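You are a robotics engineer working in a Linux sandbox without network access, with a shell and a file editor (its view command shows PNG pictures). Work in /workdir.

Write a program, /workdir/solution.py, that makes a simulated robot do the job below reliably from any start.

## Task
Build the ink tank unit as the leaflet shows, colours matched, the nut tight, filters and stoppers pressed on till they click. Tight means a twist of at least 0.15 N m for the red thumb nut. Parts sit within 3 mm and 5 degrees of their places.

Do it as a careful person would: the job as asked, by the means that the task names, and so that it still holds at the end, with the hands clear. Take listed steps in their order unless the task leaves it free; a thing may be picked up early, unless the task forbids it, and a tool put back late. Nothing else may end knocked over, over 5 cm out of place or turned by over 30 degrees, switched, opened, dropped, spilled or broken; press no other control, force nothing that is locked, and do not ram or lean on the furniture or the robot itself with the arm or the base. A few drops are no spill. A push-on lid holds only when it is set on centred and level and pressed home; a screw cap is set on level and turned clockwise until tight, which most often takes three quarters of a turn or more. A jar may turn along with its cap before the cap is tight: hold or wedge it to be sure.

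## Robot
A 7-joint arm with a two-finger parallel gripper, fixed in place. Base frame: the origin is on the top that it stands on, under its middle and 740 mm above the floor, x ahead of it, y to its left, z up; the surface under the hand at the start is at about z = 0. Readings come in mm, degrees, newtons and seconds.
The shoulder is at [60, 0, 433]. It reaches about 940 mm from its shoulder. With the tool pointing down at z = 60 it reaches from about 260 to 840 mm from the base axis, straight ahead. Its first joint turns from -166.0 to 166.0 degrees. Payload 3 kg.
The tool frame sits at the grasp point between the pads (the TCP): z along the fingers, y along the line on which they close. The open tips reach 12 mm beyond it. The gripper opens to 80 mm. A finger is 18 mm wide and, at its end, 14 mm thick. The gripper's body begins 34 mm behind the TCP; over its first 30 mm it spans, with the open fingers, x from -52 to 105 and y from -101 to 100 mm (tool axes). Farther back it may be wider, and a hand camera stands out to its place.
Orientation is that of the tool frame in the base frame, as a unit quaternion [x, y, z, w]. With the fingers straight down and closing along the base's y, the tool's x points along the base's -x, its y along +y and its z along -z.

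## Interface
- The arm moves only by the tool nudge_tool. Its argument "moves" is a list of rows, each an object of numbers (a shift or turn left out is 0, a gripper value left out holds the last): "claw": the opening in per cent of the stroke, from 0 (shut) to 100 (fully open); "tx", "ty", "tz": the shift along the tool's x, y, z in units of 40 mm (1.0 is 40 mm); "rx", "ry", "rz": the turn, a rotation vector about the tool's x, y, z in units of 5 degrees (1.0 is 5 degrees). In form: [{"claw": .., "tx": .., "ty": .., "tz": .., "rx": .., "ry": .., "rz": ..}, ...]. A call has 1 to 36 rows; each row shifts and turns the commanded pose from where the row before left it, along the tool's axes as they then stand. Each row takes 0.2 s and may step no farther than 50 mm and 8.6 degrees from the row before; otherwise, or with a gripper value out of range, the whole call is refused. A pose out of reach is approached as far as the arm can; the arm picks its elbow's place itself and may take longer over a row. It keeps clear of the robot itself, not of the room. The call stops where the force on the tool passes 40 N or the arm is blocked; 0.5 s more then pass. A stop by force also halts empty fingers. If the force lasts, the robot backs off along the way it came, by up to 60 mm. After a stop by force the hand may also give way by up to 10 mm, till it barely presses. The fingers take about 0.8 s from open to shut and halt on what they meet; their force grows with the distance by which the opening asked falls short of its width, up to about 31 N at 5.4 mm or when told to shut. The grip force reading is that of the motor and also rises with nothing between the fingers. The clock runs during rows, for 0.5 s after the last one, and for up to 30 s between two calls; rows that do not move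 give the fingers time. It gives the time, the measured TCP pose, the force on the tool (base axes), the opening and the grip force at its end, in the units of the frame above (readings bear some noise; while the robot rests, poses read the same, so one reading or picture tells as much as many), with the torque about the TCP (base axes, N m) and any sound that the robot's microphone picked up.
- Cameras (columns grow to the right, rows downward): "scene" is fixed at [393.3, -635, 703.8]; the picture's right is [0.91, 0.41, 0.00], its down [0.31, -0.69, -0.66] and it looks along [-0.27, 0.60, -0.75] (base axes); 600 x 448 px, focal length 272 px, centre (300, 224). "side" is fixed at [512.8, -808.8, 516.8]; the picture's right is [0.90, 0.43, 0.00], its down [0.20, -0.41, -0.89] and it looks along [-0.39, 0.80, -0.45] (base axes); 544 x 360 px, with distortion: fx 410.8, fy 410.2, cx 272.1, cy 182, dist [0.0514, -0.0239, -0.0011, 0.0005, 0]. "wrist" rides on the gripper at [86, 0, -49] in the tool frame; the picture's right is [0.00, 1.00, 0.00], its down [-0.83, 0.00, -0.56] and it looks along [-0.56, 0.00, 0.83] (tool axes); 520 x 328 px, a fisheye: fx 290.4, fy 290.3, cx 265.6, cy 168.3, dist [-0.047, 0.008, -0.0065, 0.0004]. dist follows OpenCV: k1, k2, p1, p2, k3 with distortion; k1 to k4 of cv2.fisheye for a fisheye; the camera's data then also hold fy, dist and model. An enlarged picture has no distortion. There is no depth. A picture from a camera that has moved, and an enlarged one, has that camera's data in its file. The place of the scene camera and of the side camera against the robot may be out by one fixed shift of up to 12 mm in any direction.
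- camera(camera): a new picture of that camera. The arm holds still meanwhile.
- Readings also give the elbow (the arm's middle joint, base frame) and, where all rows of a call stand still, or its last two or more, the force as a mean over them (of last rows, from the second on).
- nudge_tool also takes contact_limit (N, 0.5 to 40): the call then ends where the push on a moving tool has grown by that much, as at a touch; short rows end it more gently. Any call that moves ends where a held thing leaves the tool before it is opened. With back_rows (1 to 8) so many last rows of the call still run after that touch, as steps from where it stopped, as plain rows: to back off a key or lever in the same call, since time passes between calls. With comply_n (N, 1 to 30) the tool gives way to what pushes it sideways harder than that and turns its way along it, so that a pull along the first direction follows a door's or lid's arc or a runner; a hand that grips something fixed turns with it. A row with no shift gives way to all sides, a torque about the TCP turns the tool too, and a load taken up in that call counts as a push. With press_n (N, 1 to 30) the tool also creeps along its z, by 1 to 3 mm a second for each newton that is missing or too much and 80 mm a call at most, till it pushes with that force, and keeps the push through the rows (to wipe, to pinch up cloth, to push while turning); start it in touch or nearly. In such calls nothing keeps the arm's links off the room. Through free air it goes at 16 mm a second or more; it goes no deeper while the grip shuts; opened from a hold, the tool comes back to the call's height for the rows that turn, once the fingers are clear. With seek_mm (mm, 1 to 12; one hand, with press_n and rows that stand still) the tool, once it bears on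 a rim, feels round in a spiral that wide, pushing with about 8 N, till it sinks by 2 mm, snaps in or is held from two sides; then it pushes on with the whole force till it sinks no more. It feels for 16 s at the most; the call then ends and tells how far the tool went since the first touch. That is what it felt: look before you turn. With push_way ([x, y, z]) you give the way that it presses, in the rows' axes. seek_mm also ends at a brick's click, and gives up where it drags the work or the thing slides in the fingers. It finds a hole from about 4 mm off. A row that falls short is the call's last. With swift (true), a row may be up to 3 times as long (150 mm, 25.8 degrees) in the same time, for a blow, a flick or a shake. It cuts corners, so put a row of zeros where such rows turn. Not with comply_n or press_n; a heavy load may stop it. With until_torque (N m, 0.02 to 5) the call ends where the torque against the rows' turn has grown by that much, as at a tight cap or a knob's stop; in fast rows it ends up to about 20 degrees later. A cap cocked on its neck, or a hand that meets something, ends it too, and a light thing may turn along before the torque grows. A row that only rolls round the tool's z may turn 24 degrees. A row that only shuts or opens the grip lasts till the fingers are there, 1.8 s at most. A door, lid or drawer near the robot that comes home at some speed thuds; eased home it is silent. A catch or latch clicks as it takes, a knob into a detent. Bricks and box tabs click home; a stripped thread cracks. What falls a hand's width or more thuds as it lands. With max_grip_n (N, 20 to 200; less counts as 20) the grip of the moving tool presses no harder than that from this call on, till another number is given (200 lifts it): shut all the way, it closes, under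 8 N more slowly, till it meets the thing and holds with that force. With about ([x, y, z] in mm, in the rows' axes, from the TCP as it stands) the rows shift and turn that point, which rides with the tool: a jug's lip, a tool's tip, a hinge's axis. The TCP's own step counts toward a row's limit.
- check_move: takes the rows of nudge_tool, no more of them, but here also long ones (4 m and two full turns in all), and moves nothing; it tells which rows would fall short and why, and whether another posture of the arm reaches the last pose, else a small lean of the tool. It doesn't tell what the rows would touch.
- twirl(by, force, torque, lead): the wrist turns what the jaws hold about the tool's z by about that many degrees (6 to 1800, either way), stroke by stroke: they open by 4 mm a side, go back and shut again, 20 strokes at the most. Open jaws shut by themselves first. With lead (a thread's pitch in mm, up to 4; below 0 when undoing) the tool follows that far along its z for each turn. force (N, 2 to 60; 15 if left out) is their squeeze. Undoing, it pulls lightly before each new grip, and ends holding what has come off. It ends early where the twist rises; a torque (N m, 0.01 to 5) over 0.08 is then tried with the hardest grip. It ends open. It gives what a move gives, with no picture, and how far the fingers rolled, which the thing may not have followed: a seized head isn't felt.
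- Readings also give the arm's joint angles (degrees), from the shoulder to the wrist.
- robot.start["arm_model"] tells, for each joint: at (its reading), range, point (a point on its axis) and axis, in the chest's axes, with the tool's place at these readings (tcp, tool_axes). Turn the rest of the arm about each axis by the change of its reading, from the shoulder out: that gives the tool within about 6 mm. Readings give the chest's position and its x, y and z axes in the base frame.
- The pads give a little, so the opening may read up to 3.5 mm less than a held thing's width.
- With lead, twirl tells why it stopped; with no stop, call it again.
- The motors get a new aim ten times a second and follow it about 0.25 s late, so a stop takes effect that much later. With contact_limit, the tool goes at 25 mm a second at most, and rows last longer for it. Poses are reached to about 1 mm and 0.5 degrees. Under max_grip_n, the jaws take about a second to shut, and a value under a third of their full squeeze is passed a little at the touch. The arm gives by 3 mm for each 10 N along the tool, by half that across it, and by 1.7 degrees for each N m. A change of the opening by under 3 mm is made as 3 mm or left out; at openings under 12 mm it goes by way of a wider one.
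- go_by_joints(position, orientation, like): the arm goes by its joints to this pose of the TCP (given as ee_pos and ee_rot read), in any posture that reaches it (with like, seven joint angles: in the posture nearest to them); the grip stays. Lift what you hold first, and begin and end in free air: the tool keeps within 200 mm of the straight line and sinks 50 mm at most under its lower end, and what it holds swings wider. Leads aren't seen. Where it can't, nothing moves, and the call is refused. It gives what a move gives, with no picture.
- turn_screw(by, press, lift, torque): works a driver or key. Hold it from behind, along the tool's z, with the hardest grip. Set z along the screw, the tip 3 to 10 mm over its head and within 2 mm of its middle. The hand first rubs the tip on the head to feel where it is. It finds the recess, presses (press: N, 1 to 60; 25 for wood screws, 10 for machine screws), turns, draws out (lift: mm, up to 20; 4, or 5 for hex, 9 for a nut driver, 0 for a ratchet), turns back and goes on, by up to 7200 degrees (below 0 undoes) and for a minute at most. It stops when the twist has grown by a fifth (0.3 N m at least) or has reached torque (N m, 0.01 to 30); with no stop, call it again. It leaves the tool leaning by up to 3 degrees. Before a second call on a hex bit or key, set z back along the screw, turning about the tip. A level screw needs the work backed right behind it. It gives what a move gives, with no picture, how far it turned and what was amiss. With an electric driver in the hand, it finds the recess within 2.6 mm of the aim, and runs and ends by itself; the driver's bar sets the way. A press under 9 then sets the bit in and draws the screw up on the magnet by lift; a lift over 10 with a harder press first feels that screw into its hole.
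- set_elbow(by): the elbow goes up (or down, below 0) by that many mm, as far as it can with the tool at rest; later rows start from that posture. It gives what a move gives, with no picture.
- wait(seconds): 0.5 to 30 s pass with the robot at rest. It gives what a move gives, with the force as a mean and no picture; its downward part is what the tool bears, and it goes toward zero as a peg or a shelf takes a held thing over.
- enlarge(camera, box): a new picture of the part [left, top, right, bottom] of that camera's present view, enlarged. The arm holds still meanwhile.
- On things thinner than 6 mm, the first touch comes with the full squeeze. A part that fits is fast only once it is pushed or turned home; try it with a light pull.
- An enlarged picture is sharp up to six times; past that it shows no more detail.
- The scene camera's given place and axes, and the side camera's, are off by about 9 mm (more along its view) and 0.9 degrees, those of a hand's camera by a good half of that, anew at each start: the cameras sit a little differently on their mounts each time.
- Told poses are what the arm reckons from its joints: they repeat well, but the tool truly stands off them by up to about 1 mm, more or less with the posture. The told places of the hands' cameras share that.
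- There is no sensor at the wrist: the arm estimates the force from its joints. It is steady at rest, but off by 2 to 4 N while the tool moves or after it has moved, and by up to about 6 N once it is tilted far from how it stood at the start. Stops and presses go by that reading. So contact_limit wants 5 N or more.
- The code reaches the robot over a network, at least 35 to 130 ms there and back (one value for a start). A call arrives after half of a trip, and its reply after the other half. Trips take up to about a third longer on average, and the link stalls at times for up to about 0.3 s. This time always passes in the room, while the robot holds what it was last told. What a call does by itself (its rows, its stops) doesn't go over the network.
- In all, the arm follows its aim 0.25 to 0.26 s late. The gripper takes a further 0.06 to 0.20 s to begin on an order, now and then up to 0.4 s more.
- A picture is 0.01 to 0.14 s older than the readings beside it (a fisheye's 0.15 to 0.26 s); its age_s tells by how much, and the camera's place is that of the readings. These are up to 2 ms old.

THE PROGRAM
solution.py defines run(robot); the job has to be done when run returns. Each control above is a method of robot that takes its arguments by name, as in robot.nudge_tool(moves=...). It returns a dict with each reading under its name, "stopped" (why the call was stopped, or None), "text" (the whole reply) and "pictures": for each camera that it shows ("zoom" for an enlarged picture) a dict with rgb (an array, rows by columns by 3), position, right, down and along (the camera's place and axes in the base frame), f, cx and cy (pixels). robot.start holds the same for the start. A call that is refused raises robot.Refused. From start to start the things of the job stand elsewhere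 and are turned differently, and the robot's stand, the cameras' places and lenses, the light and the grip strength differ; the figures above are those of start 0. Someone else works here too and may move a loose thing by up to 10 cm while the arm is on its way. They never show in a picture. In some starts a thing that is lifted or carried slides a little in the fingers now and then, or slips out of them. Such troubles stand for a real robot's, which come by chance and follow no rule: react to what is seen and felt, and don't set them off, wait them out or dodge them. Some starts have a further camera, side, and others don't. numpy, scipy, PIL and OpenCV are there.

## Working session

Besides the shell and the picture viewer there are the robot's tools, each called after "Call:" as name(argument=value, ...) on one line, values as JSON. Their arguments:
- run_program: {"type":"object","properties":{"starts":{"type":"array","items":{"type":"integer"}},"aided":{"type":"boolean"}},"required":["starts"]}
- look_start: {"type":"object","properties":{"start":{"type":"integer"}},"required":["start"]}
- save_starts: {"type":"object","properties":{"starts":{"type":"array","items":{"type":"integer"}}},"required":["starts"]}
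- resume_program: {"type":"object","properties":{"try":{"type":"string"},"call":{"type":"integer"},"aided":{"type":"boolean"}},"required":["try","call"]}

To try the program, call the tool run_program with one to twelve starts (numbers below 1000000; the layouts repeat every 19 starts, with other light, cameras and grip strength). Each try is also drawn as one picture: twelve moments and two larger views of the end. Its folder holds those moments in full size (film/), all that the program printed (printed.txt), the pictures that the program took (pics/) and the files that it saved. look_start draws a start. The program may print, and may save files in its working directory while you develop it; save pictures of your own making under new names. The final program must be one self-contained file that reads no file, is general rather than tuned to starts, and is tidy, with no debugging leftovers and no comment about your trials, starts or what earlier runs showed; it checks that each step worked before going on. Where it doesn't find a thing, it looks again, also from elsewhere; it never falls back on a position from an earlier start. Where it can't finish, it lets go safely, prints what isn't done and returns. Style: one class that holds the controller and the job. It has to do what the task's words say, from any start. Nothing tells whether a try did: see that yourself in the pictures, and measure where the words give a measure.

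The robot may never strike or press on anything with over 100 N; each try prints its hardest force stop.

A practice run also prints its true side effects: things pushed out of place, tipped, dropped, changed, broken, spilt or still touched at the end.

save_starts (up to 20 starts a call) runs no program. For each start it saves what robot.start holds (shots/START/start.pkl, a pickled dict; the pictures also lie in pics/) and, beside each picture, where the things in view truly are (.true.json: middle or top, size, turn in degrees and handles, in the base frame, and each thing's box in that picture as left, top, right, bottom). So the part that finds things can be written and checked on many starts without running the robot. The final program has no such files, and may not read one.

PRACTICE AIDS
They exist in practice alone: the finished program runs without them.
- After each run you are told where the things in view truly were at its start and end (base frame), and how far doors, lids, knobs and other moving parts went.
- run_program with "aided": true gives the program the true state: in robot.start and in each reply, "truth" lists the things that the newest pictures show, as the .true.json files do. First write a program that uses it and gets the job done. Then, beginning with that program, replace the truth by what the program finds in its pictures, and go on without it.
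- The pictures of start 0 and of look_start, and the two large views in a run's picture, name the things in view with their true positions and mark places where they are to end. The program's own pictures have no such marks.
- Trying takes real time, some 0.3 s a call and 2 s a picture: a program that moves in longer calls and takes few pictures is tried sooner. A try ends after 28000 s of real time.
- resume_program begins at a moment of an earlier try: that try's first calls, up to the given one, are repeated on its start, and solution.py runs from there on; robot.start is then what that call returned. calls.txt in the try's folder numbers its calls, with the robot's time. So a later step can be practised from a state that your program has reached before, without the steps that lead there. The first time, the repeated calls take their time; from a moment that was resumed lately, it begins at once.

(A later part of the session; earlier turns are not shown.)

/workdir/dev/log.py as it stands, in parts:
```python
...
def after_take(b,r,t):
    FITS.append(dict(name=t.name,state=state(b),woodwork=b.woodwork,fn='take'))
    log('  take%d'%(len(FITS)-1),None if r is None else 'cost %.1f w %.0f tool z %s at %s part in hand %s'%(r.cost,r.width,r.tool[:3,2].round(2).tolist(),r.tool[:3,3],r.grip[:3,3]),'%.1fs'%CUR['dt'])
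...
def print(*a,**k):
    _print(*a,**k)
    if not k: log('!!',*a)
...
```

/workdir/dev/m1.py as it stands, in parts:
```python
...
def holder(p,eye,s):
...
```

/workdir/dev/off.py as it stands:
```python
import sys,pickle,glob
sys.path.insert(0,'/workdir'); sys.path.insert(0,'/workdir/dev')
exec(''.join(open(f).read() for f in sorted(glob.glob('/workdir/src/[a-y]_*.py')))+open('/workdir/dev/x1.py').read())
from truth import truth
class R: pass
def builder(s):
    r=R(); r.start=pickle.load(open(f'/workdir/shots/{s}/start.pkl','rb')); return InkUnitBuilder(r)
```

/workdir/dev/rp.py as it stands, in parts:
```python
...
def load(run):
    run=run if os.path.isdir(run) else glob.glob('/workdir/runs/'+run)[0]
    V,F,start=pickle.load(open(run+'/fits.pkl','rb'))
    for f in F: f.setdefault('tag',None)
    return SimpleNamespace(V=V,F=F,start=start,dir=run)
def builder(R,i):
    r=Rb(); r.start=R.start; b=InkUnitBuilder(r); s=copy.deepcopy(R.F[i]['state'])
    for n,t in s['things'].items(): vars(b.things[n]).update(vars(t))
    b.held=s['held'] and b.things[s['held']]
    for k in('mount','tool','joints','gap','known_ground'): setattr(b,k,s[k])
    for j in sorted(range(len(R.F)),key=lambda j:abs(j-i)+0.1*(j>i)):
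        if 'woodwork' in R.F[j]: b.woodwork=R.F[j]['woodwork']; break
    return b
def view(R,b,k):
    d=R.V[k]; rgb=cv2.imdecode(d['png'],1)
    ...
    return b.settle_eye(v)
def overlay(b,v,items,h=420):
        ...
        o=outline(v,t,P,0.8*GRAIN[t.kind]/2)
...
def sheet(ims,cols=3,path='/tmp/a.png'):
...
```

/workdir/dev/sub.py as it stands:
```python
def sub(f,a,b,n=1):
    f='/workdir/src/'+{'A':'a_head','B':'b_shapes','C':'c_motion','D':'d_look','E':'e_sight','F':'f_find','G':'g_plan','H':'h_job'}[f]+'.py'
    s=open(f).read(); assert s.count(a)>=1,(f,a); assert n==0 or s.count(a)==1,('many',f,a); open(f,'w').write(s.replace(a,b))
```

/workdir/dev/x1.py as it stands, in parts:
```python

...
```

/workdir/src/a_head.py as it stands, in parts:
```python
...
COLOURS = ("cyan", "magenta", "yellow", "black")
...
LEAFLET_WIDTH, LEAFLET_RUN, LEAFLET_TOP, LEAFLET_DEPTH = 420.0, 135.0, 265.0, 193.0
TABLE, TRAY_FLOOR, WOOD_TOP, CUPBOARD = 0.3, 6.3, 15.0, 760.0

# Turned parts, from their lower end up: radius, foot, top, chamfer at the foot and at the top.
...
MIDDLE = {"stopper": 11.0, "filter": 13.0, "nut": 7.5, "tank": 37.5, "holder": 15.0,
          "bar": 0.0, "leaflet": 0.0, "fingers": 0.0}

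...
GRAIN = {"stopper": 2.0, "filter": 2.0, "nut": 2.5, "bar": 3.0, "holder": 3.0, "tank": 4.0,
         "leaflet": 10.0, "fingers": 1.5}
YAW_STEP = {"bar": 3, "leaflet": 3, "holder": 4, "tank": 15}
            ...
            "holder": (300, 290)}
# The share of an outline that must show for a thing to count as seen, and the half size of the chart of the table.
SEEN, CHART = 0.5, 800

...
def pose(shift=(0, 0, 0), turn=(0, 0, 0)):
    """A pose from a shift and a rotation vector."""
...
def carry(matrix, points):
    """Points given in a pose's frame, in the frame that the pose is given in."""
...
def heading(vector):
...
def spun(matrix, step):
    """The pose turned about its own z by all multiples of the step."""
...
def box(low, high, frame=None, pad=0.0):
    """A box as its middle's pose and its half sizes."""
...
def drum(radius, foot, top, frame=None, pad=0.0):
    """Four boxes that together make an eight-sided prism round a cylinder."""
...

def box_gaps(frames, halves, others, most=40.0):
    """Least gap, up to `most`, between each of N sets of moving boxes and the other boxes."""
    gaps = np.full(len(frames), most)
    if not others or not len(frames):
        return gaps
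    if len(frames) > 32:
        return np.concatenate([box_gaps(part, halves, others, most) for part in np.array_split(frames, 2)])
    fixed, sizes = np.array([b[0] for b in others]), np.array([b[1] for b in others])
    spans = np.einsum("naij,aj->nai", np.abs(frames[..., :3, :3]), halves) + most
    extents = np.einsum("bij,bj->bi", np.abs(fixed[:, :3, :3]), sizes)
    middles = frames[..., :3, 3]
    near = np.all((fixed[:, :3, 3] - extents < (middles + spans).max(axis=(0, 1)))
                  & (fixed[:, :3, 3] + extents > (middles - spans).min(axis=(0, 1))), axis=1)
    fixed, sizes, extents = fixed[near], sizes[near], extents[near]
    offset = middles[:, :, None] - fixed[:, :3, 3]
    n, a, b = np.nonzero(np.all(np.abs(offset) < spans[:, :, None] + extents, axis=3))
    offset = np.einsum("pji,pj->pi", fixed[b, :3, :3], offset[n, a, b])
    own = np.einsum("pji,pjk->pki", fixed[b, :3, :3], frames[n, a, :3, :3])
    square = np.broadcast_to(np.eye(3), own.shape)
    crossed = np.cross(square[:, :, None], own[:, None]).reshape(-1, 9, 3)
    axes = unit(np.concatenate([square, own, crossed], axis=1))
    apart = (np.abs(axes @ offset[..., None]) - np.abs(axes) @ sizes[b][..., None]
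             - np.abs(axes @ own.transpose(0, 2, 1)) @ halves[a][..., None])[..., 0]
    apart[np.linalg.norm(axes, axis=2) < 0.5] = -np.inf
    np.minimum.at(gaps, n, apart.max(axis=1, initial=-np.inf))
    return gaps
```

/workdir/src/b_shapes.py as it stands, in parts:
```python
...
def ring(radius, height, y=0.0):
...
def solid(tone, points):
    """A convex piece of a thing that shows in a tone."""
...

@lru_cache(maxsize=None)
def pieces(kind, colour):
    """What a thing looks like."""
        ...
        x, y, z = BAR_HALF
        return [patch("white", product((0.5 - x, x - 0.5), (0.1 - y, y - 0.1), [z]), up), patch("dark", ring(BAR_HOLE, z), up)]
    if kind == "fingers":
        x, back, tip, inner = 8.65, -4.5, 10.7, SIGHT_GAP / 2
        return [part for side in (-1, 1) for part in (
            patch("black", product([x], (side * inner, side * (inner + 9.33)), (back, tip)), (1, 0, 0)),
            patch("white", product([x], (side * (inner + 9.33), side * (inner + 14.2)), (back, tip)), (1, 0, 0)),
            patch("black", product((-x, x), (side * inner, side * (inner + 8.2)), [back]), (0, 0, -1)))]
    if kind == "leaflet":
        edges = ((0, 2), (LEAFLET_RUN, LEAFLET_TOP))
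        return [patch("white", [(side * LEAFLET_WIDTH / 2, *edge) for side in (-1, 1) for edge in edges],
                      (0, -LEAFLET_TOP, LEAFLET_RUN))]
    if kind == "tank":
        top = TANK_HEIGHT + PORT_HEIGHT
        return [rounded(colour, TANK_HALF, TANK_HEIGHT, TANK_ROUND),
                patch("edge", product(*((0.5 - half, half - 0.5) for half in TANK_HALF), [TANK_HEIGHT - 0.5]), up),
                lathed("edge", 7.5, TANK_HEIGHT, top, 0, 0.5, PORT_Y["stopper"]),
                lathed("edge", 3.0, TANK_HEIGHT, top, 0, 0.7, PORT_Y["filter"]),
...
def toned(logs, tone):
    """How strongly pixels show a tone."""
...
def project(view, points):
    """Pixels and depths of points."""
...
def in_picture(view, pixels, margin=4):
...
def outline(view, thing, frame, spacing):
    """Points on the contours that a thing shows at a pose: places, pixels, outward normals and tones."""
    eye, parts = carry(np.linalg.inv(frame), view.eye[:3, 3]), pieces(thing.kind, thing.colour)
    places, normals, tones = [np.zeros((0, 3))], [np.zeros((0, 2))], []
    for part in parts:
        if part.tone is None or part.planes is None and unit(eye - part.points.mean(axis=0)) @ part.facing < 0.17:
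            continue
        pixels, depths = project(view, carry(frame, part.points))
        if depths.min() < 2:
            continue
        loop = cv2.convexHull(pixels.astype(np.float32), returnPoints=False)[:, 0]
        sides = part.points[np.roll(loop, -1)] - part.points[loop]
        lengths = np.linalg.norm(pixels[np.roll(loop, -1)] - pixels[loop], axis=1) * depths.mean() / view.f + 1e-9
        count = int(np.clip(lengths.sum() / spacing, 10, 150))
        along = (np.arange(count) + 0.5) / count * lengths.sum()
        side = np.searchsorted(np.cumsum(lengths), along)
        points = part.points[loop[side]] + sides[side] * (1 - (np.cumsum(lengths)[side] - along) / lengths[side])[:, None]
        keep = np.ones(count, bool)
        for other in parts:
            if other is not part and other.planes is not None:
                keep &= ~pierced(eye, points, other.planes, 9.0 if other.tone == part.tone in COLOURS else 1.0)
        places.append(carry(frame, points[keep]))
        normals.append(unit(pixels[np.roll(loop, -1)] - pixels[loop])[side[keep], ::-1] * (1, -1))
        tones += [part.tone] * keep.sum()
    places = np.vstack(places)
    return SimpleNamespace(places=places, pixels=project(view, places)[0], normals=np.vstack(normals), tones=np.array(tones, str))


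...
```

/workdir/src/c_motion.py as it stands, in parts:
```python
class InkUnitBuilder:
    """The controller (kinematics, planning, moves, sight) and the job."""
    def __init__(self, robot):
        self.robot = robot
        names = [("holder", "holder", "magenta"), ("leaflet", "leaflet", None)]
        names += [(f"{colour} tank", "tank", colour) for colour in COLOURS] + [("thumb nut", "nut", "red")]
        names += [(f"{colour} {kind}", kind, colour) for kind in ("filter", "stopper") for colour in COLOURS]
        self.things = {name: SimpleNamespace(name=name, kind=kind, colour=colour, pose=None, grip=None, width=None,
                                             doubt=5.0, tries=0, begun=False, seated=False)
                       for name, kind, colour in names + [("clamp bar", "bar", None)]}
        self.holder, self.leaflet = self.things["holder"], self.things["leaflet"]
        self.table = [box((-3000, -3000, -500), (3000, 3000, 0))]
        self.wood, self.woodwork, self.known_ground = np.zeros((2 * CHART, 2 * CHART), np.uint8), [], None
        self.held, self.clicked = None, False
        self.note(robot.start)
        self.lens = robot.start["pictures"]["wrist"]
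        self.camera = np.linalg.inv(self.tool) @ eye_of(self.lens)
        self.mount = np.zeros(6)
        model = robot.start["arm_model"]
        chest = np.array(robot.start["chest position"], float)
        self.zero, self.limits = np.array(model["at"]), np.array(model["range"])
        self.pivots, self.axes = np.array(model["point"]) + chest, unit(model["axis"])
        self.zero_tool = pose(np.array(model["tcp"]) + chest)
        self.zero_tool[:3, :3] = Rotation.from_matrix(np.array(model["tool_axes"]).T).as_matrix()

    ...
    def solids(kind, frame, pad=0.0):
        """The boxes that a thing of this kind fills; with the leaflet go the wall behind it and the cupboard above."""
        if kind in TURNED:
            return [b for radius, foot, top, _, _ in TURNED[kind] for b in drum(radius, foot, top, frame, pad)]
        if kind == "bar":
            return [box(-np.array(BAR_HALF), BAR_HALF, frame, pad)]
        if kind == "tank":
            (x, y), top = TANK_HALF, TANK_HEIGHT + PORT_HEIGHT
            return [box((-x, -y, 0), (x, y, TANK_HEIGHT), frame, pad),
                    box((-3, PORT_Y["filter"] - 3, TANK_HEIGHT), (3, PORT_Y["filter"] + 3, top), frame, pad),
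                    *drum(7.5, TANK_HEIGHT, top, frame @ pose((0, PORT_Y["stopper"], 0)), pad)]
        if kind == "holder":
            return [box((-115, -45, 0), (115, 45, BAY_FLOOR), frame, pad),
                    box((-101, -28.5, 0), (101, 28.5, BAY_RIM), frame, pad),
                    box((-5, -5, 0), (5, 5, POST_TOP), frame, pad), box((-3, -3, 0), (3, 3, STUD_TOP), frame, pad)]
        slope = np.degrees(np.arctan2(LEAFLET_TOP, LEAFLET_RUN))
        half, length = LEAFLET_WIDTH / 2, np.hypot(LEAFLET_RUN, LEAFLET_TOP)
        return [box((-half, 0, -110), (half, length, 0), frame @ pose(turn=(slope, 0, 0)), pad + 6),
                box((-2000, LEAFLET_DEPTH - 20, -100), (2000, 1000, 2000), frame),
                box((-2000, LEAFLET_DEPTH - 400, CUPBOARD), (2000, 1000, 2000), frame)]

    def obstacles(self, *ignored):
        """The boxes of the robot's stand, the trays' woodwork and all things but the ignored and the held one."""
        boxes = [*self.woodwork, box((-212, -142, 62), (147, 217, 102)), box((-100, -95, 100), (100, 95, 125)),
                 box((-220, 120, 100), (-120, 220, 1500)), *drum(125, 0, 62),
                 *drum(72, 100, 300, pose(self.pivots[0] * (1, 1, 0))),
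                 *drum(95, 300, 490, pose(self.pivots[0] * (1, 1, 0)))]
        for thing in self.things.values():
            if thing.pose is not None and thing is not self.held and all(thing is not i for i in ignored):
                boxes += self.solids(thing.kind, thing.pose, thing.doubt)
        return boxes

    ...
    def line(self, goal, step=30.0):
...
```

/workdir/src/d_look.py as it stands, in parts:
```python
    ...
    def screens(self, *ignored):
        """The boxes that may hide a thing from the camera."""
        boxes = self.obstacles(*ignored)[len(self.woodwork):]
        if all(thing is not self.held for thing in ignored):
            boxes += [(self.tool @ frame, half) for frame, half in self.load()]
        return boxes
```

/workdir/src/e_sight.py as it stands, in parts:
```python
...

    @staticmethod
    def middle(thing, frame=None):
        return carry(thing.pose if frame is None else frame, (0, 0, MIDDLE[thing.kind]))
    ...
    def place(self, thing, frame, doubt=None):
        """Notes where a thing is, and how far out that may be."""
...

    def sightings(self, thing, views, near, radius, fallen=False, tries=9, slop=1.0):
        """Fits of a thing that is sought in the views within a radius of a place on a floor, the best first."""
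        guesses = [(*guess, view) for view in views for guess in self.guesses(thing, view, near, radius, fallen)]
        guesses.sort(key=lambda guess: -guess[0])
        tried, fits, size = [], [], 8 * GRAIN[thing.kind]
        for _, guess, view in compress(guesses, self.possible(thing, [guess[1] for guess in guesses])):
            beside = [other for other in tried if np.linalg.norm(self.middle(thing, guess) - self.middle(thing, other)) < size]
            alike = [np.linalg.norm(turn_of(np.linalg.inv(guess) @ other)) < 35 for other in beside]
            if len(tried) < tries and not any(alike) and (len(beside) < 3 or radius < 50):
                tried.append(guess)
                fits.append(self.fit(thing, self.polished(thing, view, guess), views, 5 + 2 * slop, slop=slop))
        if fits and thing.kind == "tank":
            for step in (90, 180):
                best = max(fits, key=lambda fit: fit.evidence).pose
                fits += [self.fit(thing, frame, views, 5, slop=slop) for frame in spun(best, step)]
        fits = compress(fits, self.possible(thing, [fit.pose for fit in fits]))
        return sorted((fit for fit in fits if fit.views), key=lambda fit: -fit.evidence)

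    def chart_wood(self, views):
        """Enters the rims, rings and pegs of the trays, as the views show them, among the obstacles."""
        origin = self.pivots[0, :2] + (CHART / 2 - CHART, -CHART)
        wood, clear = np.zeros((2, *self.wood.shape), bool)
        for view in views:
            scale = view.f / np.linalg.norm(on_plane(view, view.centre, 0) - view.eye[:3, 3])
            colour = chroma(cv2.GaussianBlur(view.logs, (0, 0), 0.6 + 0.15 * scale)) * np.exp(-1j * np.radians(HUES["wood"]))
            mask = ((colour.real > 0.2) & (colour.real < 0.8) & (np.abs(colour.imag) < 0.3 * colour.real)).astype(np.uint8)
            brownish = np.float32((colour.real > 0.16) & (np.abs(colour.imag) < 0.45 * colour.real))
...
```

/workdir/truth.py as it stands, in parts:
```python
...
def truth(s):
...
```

```bash
cd /workdir && head -c 700 shots/0/pics/000_scene.true.json; echo; grep -h -o '"name": "[^"]*"' shots/*/pics/*.true.json | sort | uniq -c; cat truth.py | head -30; grep -n -A14 "def nominal_trays" dev/off.py; cat dev/mont.py
```

```text
{"time_s": 0.0, "things": [{"name": "ink tank holder", "centre": [266.0, 50.0, 53.0], "size": [230.0, 90.0, 105.0], "yaw": -90.0, "tilt": 0, "foot_top_z": [0.0, 105.0], "box": [318, 184, 362, 236]}, {"name": "cyan ink tank", "centre": [269.0, 240.0, 48.0], "size": [40.0, 50.0, 83.0], "yaw": -90.0, "tilt": 0, "foot_top_z": [6.0, 89.0], "box": [350, 159, 368, 182]}, {"name": "magenta ink tank", "centre": [359.0, 147.0, 42.0], "size": [40.0, 50.0, 83.0], "yaw": -34.0, "tilt": 0, "foot_top_z": [0.0, 83.0], "box": [365, 180, 386, 205]}, {"name": "yellow ink tank", "centre": [195.0, 240.0, 48.0], "size": [40.0, 50.0, 83.0], "yaw": -90.0, "tilt": 0, "foot_top_z": [6.0, 89.0], "box": [333, 154, 350,
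     57 "name": "black air filter"
     57 "name": "black ink tank"
     54 "name": "black stopper"
     57 "name": "clamp bar"
     57 "name": "cyan air filter"
     57 "name": "cyan ink tank"
     57 "name": "cyan stopper"
     15 "name": "ink fittings tray"
     57 "name": "ink tank holder"
      6 "name": "ink tank tray"
     30 "name": "ink unit leaflet"
     57 "name": "magenta air filter"
     57 "name": "magenta ink tank"
     54 "name": "magenta stopper"
     57 "name": "red thumb nut"
     57 "name": "yellow air filter"
     57 "name": "yellow ink tank"
     57 "name": "yellow stopper"
import json,glob,pickle
def truth(s):
    T={}
    for f in sorted(glob.glob(f'/workdir/shots/{s}/pics/*.true.json')):
        for t in json.load(open(f))['things']:
            T.setdefault(t['name'],t)
    return T
if __name__=='__main__':
  for s in range(19):
    d=pickle.load(open(f'shots/{s}/start.pkl','rb'))
    print('---',s,d['ee_pos'],d['ee_rot'],d['joint angles'],d['chest position'],[ (c,d['pictures'][c]['position'].tolist(),d['pictures'][c]['f']) for c in d['pictures']])
    for n,t in truth(s).items(): print('  ',n,t['centre'],t['size'],t['yaw'],t['tilt'],t['foot_top_z'])
import cv2,numpy as np,pickle,sys
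def mont(ims,cols,w,h,out='/tmp/a.png',labels=None):
    o=[]
    for k,i in enumerate(ims):
        s=min(w/i.shape[1],h/i.shape[0]); i=cv2.resize(i,None,fx=s,fy=s,interpolation=cv2.INTER_AREA if s<1 else cv2.INTER_CUBIC)
        c=np.zeros((h,w,3),np.uint8); c[:i.shape[0],:i.shape[1]]=i[:h,:w]
        cv2.putText(c,str(labels[k] if labels else k),(3,16),0,.55,(0,255,0),1); o.append(c)
    while len(o)%cols: o.append(np.zeros((h,w,3),np.uint8))
    cv2.imwrite(out,np.vstack([np.hstack(o[i:i+cols]) for i in range(0,len(o),cols)]))
if __name__=='__main__':
    S=pickle.load(open(sys.argv[1]+'/shots.pkl','rb'))
    idx=eval(sys.argv[2]) if len(sys.argv)>2 else range(len(S))
    cols=int(sys.argv[3]) if len(sys.argv)>3 else 3
    w=int(sys.argv[4]) if len(sys.argv)>4 else 520; h=int(sys.argv[5]) if len(sys.argv)>5 else w
    mont([S[i]['pic']['rgb'][:,:,::-1] for i in idx],cols,w,h,labels=[f"{i} {S[i]['tag']}" for i in idx])
    print(len(S),[(i,S[i]['pic']['rgb'].shape[:2],S[i]['pic']['f']) for i in idx])
```

```bash
cd /workdir && python3 - <<'E'
import numpy as np
from truth import truth
for s in range(19):
    T=truth(s)
    h=T['ink tank holder']; a=np.radians(h['yaw']); Rm=np.array([[np.cos(a),np.sin(a)],[-np.sin(a),np.cos(a)]])
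    print(s,h['centre'][:2],h['yaw'],[(k[4:],(Rm@(np.array(v['centre'][:2])-h['centre'][:2])).round().tolist(),v['size'],round(v['yaw']-h['yaw'])) for k,v in T.items() if 'tray' in k or 'bar' in k])
E
cat > /tmp/s6.py <<'E'
import sys; sys.path.insert(0,'/workdir/dev')
from rp import *
def ortho(R,b,ids,z,k=1.0,X=(-520,520),Y=(-220,300)):
    H=b.holder.pose; W,Hh=int((X[1]-X[0])*k),int((Y[1]-Y[0])*k)
    out=np.zeros((Hh,W,3),np.uint8); best=np.full((Hh,W),1e9)
    gx,gy=np.meshgrid(X[0]+np.arange(W)/k,Y[1]-np.arange(Hh)/k)
    P=carry(H,np.stack([gx,gy,np.full(gx.shape,z-H[2,3])],-1))
    for i in ids:
        v=view(R,b,i); px,d=project(v,P); ok=in_picture(v,px)
        im=cv2.remap(v.rgb,px.astype(np.float32),None,cv2.INTER_LINEAR); c=np.where(ok,np.linalg.norm(px-v.centre,axis=-1),1e9)
        out[c<best]=im[c<best]; best=np.minimum(best,c)
    return np.ascontiguousarray(out[...,::-1])
if __name__=='__main__':
  ims=[]
  for run in ('024_start0','024_start3','024_start5','018_start1'):
    R=load(run); i=[i for i,f in enumerate(R.F) if f['tag']=='survey'][0]; b=builder(R,i)
    ims.append(np.clip(ortho(R,b,R.F[i]['views'],15,0.85)*1.4,0,255).astype(np.uint8))
  sheet(ims,2)
E
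python3 /tmp/s6.py
```

```text
0 [266.0, 50.0] -90.0 [('p bar', [-310.0, 20.0], [200.0, 13.0, 10.0], 90)]
1 [500.0, 216.0] 0.0 [('p bar', [-310.0, 20.0], [200.0, 13.0, 10.0], 90)]
2 [266.0, 50.0] -90.0 [('p bar', [-310.0, 20.0], [200.0, 13.0, 10.0], 90), ('fittings tray', [285.0, 37.0], [290.0, 310.0, 15.0], 1)]
3 [266.0, 150.0] -90.0 [('p bar', [-310.0, 20.0], [200.0, 13.0, 10.0], 90)]
4 [400.0, 266.0] 0.0 [('p bar', [-310.0, 20.0], [200.0, 13.0, 10.0], 90)]
5 [506.0, 201.0] -135.0 [('p bar', [-310.0, 21.0], [200.0, 13.0, 10.0], 90)]
6 [266.0, 50.0] -90.0 [('p bar', [-310.0, 20.0], [200.0, 13.0, 10.0], 90), ('fittings tray', [290.0, 40.0], [290.0, 310.0, 15.0], 0)]
7 [266.0, 50.0] -90.0 [('p bar', [-310.0, 20.0], [200.0, 13.0, 10.0], 90), ('fittings tray', [290.0, 40.0], [290.0, 310.0, 15.0], 0)]
8 [266.0, 50.0] -90.0 [('p bar', [-310.0, 20.0], [200.0, 13.0, 10.0], 90)]
9 [450.0, 266.0] 0.0 [('p bar', [-310.0, 20.0], [200.0, 13.0, 10.0], 90)]
10 [266.0, 250.0] -90.0 [('p bar', [-310.0, 20.0], [200.0, 13.0, 10.0], 90)]
11 [266.0, 150.0] -90.0 [('p bar', [-310.0, 20.0], [200.0, 13.0, 10.0], 90), ('fittings tray', [290.0, 40.0], [290.0, 310.0, 15.0], 0)]
12 [450.0, 266.0] 0.0 [('p bar', [-310.0, 20.0], [200.0, 13.0, 10.0], 90), ('tank tray', [-290.0, 40.0], [290.0, 310.0, 14.0], 0)]
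13 [266.0, 50.0] -90.0 [('p bar', [-310.0, 20.0], [200.0, 13.0, 10.0], 90), ('tank tray', [-290.0, 40.0], [290.0, 310.0, 14.0], 0)]
14 [436.0, -59.0] -45.0 [('p bar', [-310.0, 19.0], [200.0, 13.0, 10.0], 90)]
15 [266.0, 50.0] -90.0 [('p bar', [-310.0, 20.0], [200.0, 13.0, 10.0], 90)]
16 [450.0, 266.0] 0.0 [('p bar', [-310.0, 20.0], [200.0, 13.0, 10.0], 90)]
17 [266.0, 50.0] -90.0 [('p bar', [-310.0, 20.0], [200.0, 13.0, 10.0], 90), ('fittings tray', [290.0, 40.0], [290.0, 310.0, 15.0], 12)]
18 [400.0, 266.0] 0.0 [('p bar', [-310.0, 20.0], [200.0, 13.0, 10.0], 90)]
```

View /tmp/a.png

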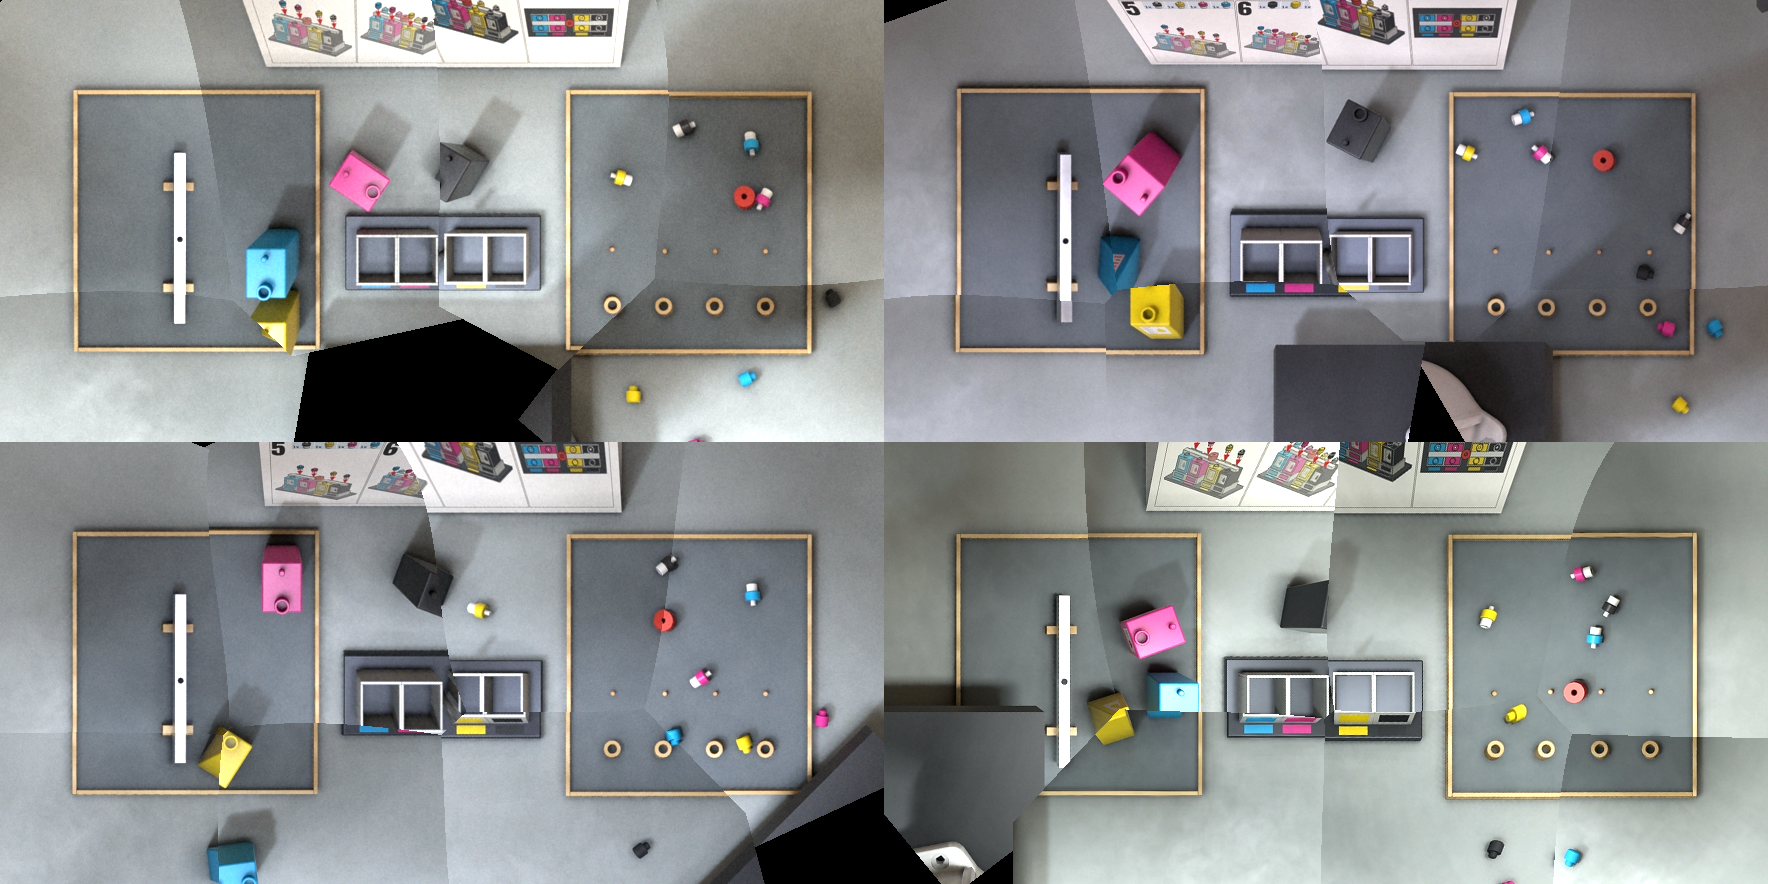

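```bash
cd /workdir && cat > /tmp/s7.py <<'E'
exec(open('/tmp/s6.py').read().split("if __name__")[0])
R=load('024_start0'); 
ex=[i for i,f in enumerate(R.F) if f['tag']=='examine' and f['fn']=='sightings']
i0=[i for i,f in enumerate(R.F) if f['tag']=='survey'][0]; b=builder(R,i0)
b.holder.pose=pose((266,50,0.3),(0,0,-90))
ids=R.F[i0]['views']
def grid(im,k,X,Y,st=10):
    im=np.clip(im*1.4,0,255).astype(np.uint8)
    for x in range(X[0],X[1],st): cv2.line(im,(int((x-X[0])*k),0),(int((x-X[0])*k),8),(0,255,0),1); cv2.putText(im,str(x),(int((x-X[0])*k),20),0,.35,(0,255,0)) if x%20==0 else 0
    for y in range(Y[0],Y[1],st): cv2.line(im,(0,int((Y[1]-y)*k)),(8,int((Y[1]-y)*k)),(0,255,0),1); cv2.putText(im,str(y),(10,int((Y[1]-y)*k)),0,.35,(0,255,0)) if y%20==0 else 0
    return im
ims=[]
for X,Y in (((130,290),(-130,30)),((290,450),(-130,30)),((-450,-290),(-130,30)),((-340,-180),(40,200))):
    ims.append(grid(ortho(R,b,ids,14.5,4,X,Y),4,X,Y))
sheet(ims,2)
E
python3 /tmp/s7.py
```

```text
(no output)
```

View /tmp/a.png

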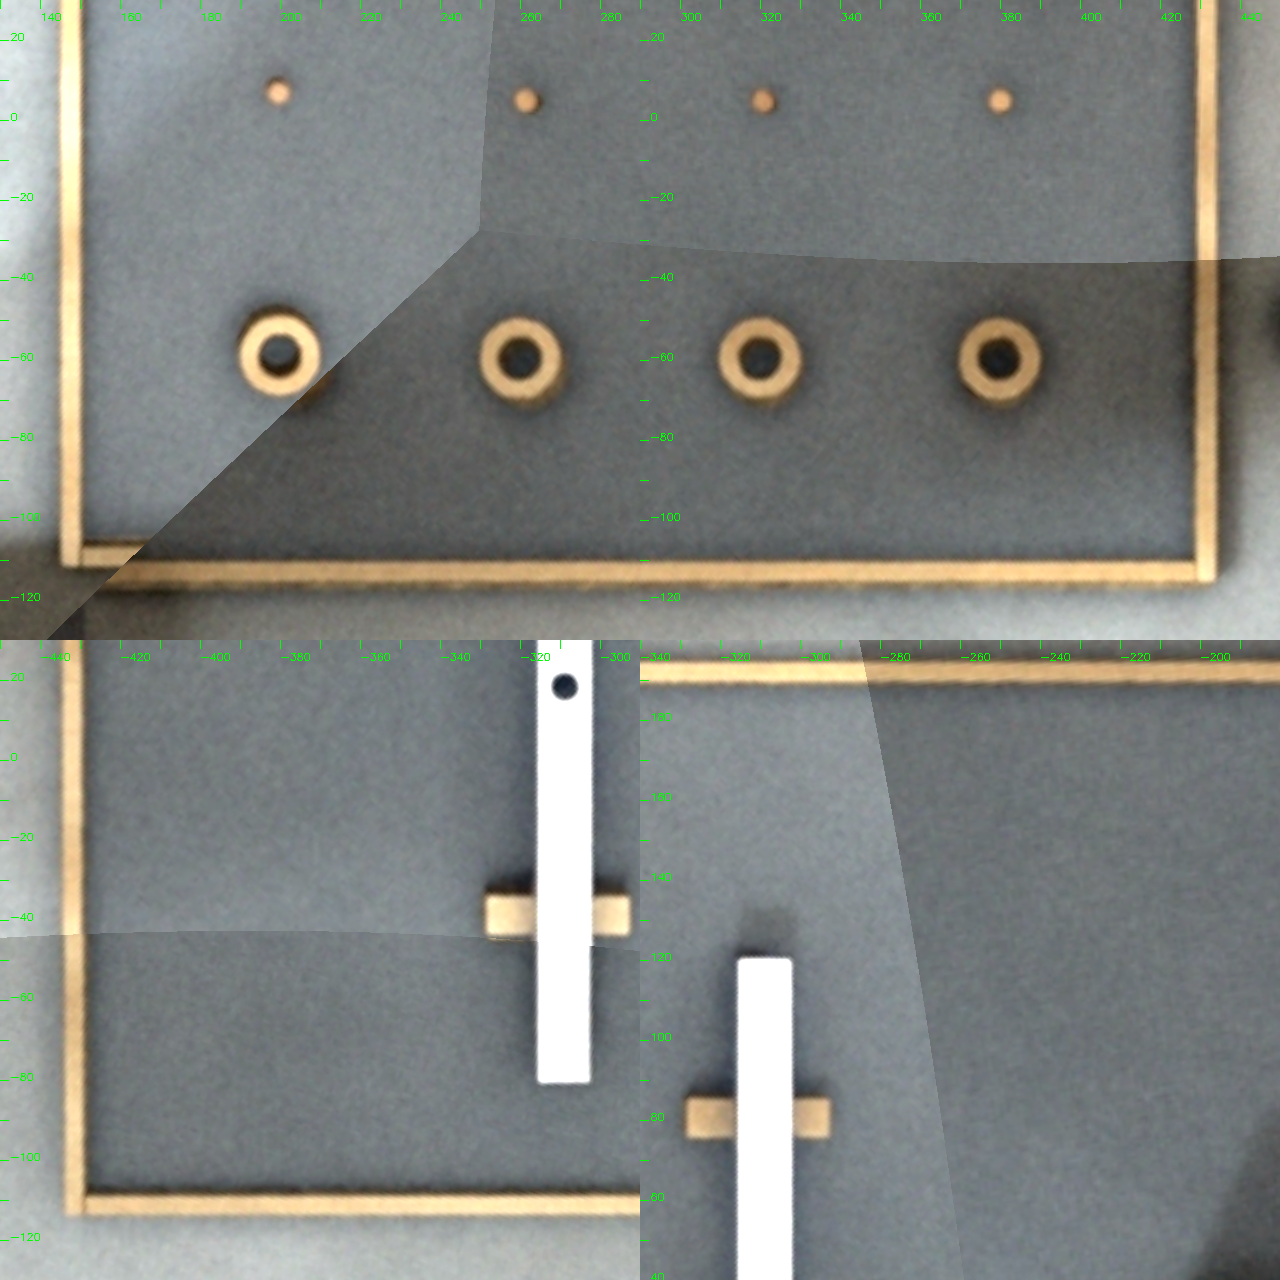

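```bash
cd /workdir && cp -r src /tmp/src_024 && cat > /tmp/ed.py <<'E'
import sys,re; sys.path.insert(0,'/workdir/dev')
from sub import sub
sub('A','''TABLE, TRAY_FLOOR, WOOD_TOP, CUPBOARD = 0.3, 6.3, 15.0, 760.0
''','''TABLE, CUPBOARD = 0.3, 760.0

# The trays: the tanks' tray has two rests for the bar, the fittings' rack has rings and pegs (radius, top, y).
TRAY_HALF, TRAY_RIM, TRAY_FLOOR, WOOD_TOP = (145.0, 155.0), 5.0, 6.3, 14.3
BAR_RESTS, REST_HALF = ((-20.0, 40.0), (-20.0, -80.0)), (18.0, 5.0)
RACK_ROWS, RACK_X = ((10.0, WOOD_TOP, -100.0), (2.8, 15.3, -35.0)), (-90.0, -30.0, 30.0, 90.0)
''')
sub('A','''"leaflet": 0.0, "fingers": 0.0}''','''"leaflet": 0.0, "fingers": 0.0, "tray": 10.0, "rack": 10.0}''')
sub('A','''"leaflet": 10.0, "fingers": 1.5}''','''"leaflet": 10.0, "fingers": 1.5, "tray": 3.0, "rack": 3.0}''')
sub('A','''must show for a thing to count as seen, and the half size of the chart of the table.
SEEN, CHART = 0.5, 800''','''must show for a thing to count as seen.
SEEN = 0.5''')
sub('B','''@lru_cache(maxsize=None)
def pieces''','''def woodwork(kind):
    """A tray's wooden blocks, by two corners each, and its wooden cylinders, as x, y, radius and top."""
    (x, y), rests = TRAY_HALF, BAR_RESTS * (kind == "tray")
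    blocks = [((side * x, -y), (side * (x - TRAY_RIM), y)) for side in (-1, 1)]
    blocks += [((-x, side * y), (x, side * (y - TRAY_RIM))) for side in (-1, 1)]
    blocks += [(np.subtract(rest, REST_HALF), np.add(rest, REST_HALF)) for rest in rests]
    return ([((*low, TRAY_FLOOR), (*high, WOOD_TOP)) for low, high in blocks],
            [(x, y, radius, top) for x in RACK_X * (kind == "rack") for radius, top, y in RACK_ROWS])


@lru_cache(maxsize=None)
def pieces''')
sub('B','''    if kind == "leaflet":
        edges''','''    if colour == "wood":
        blocks, cylinders = woodwork(kind)
        return ([solid(colour, product(*zip(*block))) for block in blocks]
                + [solid(colour, np.vstack([ring(radius, z, y) for z in (TRAY_FLOOR, top)]) + (x, 0, 0))
                   for x, y, radius, top in cylinders])
    if kind == "leaflet":
        edges''')
sub('B','''other.tone == part.tone in COLOURS else''','''other.tone == part.tone in (*COLOURS, "wood") else''')
sub('B','''def box_gaps(frames, halves, others, most=40.0):''','''def box_gaps(frames, halves, others, most=40.0):''')
sub('B','''    return gaps



def hidden''','''    return gaps


def hidden''')
sub('C','''("leaflet", "leaflet", None)]
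''','''("leaflet", "leaflet", None),
                 ("fittings tray", "rack", "wood"), ("tank tray", "tray", "wood")]
''')
sub('C','''        self.table = [box((-3000, -3000, -500), (3000, 3000, 0))]
        self.wood, self.woodwork, self.known_ground = np.zeros((2 * CHART, 2 * CHART), np.uint8), [], None
        self.held, self.clicked = None, False
''','''        self.trays = [thing for thing in self.things.values() if thing.colour == "wood"]
        self.held, self.clicked, self.known_ground = None, False, None
''')
sub('C','''        if kind == "holder":
            return [box((-115''','''        if kind in ("tray", "rack"):
            blocks, cylinders = woodwork(kind)
            return [box(*block, frame, pad) for block in blocks] + [
                b for x, y, radius, top in cylinders for b in drum(radius, 0, top, frame @ pose((x, y, 0)), pad)]
        if kind == "holder":
            return [box((-115''')
sub('C','''        """The boxes of the robot's stand, the trays' woodwork and all things but the ignored and the held one."""
        boxes = [*self.woodwork, box(''','''        """The boxes of the robot's stand and of all things but the ignored and the held one."""
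        boxes = [box(''')
sub('C','''    @staticmethod
    def hand_boxes''','''    def floors(self):
        """The boxes of the table and of the trays' floors."""
        return [box((-3000, -3000, -500), (3000, 3000, 0))] + [
            box((*np.negative(TRAY_HALF), -9), (*TRAY_HALF, TRAY_FLOOR - TABLE), tray.pose)
            for tray in self.trays if tray.pose is not None]

    def floor_at(self, point):
        return TRAY_FLOOR if any(tray.pose is not None and np.all(np.abs(carry(np.linalg.inv(tray.pose), point)[:2]) < TRAY_HALF)
                                 for tray in self.trays) else TABLE

    @staticmethod
    def hand_boxes''')
sub('C','self.table','self.floors()',0)
sub('D','self.table','self.floors()',0)
sub('G','self.table','self.floors()',0)
sub('D','self.obstacles(*ignored)[len(self.woodwork):]','self.obstacles(*ignored)')
s=open('/workdir/src/e_sight.py').read()
s=s[:s.index('    def chart_wood')]+'''    def find_trays(self, views):
        """Finds the trays by laying the plan of their rim over a chart of all thin wooden things in the views."""
        corner, chart, plans = self.holder.pose[:2, 3] - 720, np.zeros((480, 480), np.float32), []
        spots = np.dstack([*np.meshgrid(*(corner[:, None] + 3 * np.arange(480))), np.full(chart.shape, WOOD_TOP)])
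        for view in views:
            wood = cv2.morphologyEx(toned(view.logs, "wood"), cv2.MORPH_TOPHAT, np.ones((15, 15), np.uint8))
            wood = cv2.dilate(wood.clip(max=0.06), np.ones((3, 3), np.uint8))
            chart = np.maximum(chart, cv2.remap(wood, project(view, spots)[0].astype(np.float32), None, cv2.INTER_LINEAR))
        rim = (np.array(TRAY_HALF) - TRAY_RIM / 2) * ((1, 1), (1, -1), (-1, -1), (-1, 1))
        for yaw in range(180):
            loop = (rim @ pose(turn=(0, 0, yaw))[:2, :2].T / 3 + 72).round().astype(np.int32)
            plans.append(cv2.matchTemplate(chart, cv2.polylines(np.zeros((145, 145), np.float32), [loop], True, 1), cv2.TM_CCORR))
        scores, frames = np.array(plans), []
        for tray in self.trays:
            yaw, row, column = np.unravel_index(scores.argmax(), scores.shape)
            frames += list(spun(pose((*spots[row + 72, column + 72, :2], 0), (0, 0, yaw)), 180))
            scores[:, max(row - 70, 0):row + 70, max(column - 70, 0):column + 70] = 0
            tray.pose = None
        for tray in self.trays:
            best = max((self.fit(tray, frame, views, 3, (5, 5, 0.1, 0.02, 0.02, 2), slop=1.0) for frame in frames),
                       key=lambda fit: fit.evidence)
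            if best.share < SEEN - 0.1:
                raise RuntimeError(f"I don't find the {tray.name}")
            self.place(tray, best.pose, 1.0)
            frames = [frame for frame in frames if np.linalg.norm(frame[:3, 3] - best.pose[:3, 3]) > 100]
'''
open('/workdir/src/e_sight.py','w').write(s)
E
python3 /tmp/ed.py && sed -i 's/^    for j in sorted(range(len(R.F)).*$//; /if .woodwork. in R.F\[j\]/d' dev/rp.py && sed -i 's/woodwork=b.woodwork,//' dev/log.py && cat > /tmp/s8.py <<'E'
import sys,time; sys.path.insert(0,'/workdir/dev')
from rp import *
ims=[]
of=InkUnitBuilder.fit
def fit(s,*a,**k):
    r=of(s,*a,**k); print('%.2f/%.1f'%(r.share,r.evidence),end=' '); return r
InkUnitBuilder.fit=fit
for run in ('017_start4','018_start1','024_start0','024_start2','024_start3','024_start5'):
    R=load(run); i=[i for i,f in enumerate(R.F) if f['tag']=='survey'][0]; b=builder(R,i)
    V=[view(R,b,k) for k in R.F[i]['views']]; t0=time.time(); b.find_trays(V)
    print(run,'%.1fs'%(time.time()-t0),[((np.linalg.inv(b.holder.pose)@t.pose)[:3,3],round(heading((np.linalg.inv(b.holder.pose)@t.pose)[:3,0]),1)) for t in b.trays])
    if run=='024_start3':
        ims+=[overlay(b,V[k],[(t,t.pose) for t in b.trays],400) for k in (1,4)]
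        for j in (201,250,225): ims.append(overlay(b,view(R,b,R.F[j]['views'][0]),[(t,t.pose) for t in b.trays],400))
        ims.append(overlay(b,view(R,b,R.F[247]['views'][0]),[(t,t.pose) for t in b.trays],400))
sheet(ims,3)
E
python3 /tmp/s8.py
```

```text
Traceback (most recent call last):
  File "/tmp/ed.py", line 38, in <module>
    sub('B','''def box_gaps(frames, halves, others, most=40.0):''','''def box_gaps(frames, halves, others, most=40.0):''')
    ~~~^^^^^^^^^^^^^^^^^^^^^^^^^^^^^^^^^^^^^^^^^^^^^^^^^^^^^^^^^^^^^^^^^^^^^^^^^^^^^^^^^^^^^^^^^^^^^^^^^^^^^^^^^^^^^^^^^^^
  File "/workdir/dev/sub.py", line 3, in sub
    s=open(f).read(); assert s.count(a)>=1,(f,a); assert n==0 or s.count(a)==1,('many',f,a); open(f,'w').write(s.replace(a,b))
                             ^^^^^^^^^^^^^
AssertionError: ('/workdir/src/b_shapes.py', 'def box_gaps(frames, halves, others, most=40.0):')
python3.13: can't open file '/tmp/s8.py': [Errno 2] No such file or directory
```

View /tmp/a.png

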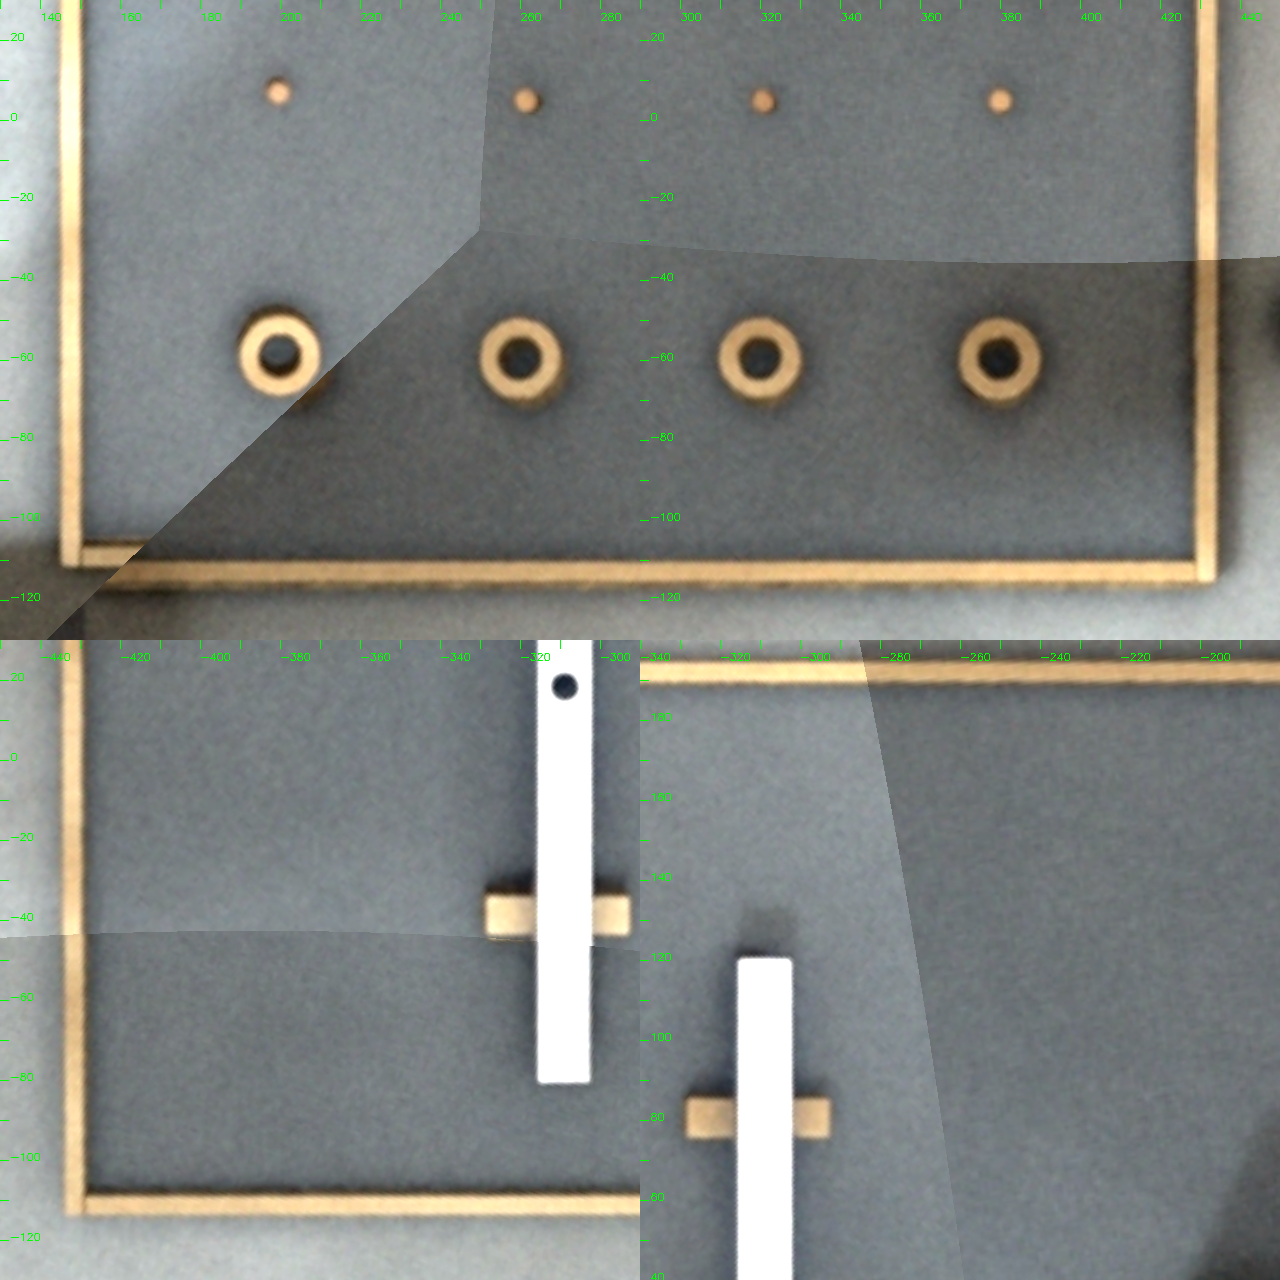

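```bash
cd /workdir && cp /tmp/src_024/* src/ && python3 - <<'E'
s=open('/tmp/ed.py').read()
a=s.index("sub('B','''def box_gaps"); b=s.index("sub('C','''(\"leaflet\"")
open('/tmp/ed.py','w').write(s[:a]+s[b:])
E
python3 /tmp/ed.py && sed -i 's/^    for j in sorted(range(len(R.F)).*$//; /if .woodwork. in R.F\[j\]/d' dev/rp.py && sed -i 's/woodwork=b.woodwork,//' dev/log.py; cat > /tmp/s8.py <<'E'
import sys,time; sys.path.insert(0,'/workdir/dev')
from rp import *
ims=[]
of=InkUnitBuilder.fit
def fit(s,*a,**k):
    r=of(s,*a,**k); print('%.2f/%.1f'%(r.share,r.evidence),end=' '); return r
InkUnitBuilder.fit=fit
for run in ('017_start4','018_start1','024_start0','024_start2','024_start3','024_start5'):
    R=load(run); i=[i for i,f in enumerate(R.F) if f['tag']=='survey'][0]; b=builder(R,i)
    V=[view(R,b,k) for k in R.F[i]['views']]; t0=time.time(); b.find_trays(V)
    print(run,'%.1fs'%(time.time()-t0),[((np.linalg.inv(b.holder.pose)@t.pose)[:3,3],round(heading((np.linalg.inv(b.holder.pose)@t.pose)[:3,0]),1)) for t in b.trays])
    if run=='024_start3':
        ims+=[overlay(b,V[k],[(t,t.pose) for t in b.trays],400) for k in (1,4)]
        for j in (201,250,225): ims.append(overlay(b,view(R,b,R.F[j]['views'][0]),[(t,t.pose) for t in b.trays],400))
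        ims.append(overlay(b,view(R,b,R.F[247]['views'][0]),[(t,t.pose) for t in b.trays],400))
sheet(ims,3)
E
python3 /tmp/s8.py
```

```text
0.53/5.0 0.45/1.8 0.43/1.0 0.44/1.3 0.51/3.5 0.48/2.6 017_start4 1.9s [(array([296.8,  39.9,  -0.2]), np.float64(3.0)), (array([-287.9,   39.3,   -1.2]), np.float64(0.0))]
0.51/4.7 0.41/0.5 0.39/-0.3 0.40/0.1 0.47/2.3 0.44/1.2 018_start1 1.8s [(array([288. ,  38.9,  -0.4]), np.float64(0.1)), (array([-289.3,   40.2,   -0.5]), np.float64(-0.0))]
0.50/3.3 0.59/6.9 0.40/-0.0 0.38/-0.7 0.43/1.0 0.46/2.1 024_start0 1.9s [(array([289.8,  41.1,   0.3]), np.float64(-0.0)), (array([-290. ,   40.1,   -0.4]), np.float64(0.1))]
0.50/3.7 0.62/7.6 0.42/0.7 0.40/-0.0 0.45/1.5 0.49/3.0 024_start2 1.6s [(array([283.1,  36.7,  -0. ]), np.float64(0.6)), (array([-287.9,   40.8,   -0. ]), np.float64(0.0))]
0.43/1.2 0.38/-0.7 0.48/2.6 0.54/4.6 0.46/2.2 0.49/3.5 024_start3 1.8s [(array([288.9,  38.4,   0.4]), np.float64(-0.0)), (array([-289.4,   39.2,    0.4]), np.float64(-0.0))]
0.46/2.3 0.42/0.9 0.43/1.0 0.49/3.2 0.48/3.2 0.50/3.9 024_start5 2.2s [(array([289. ,  39.9,   0.7]), np.float64(0.0)), (array([-289.4,   40.2,   -0.3]), np.float64(-0.0))]
```

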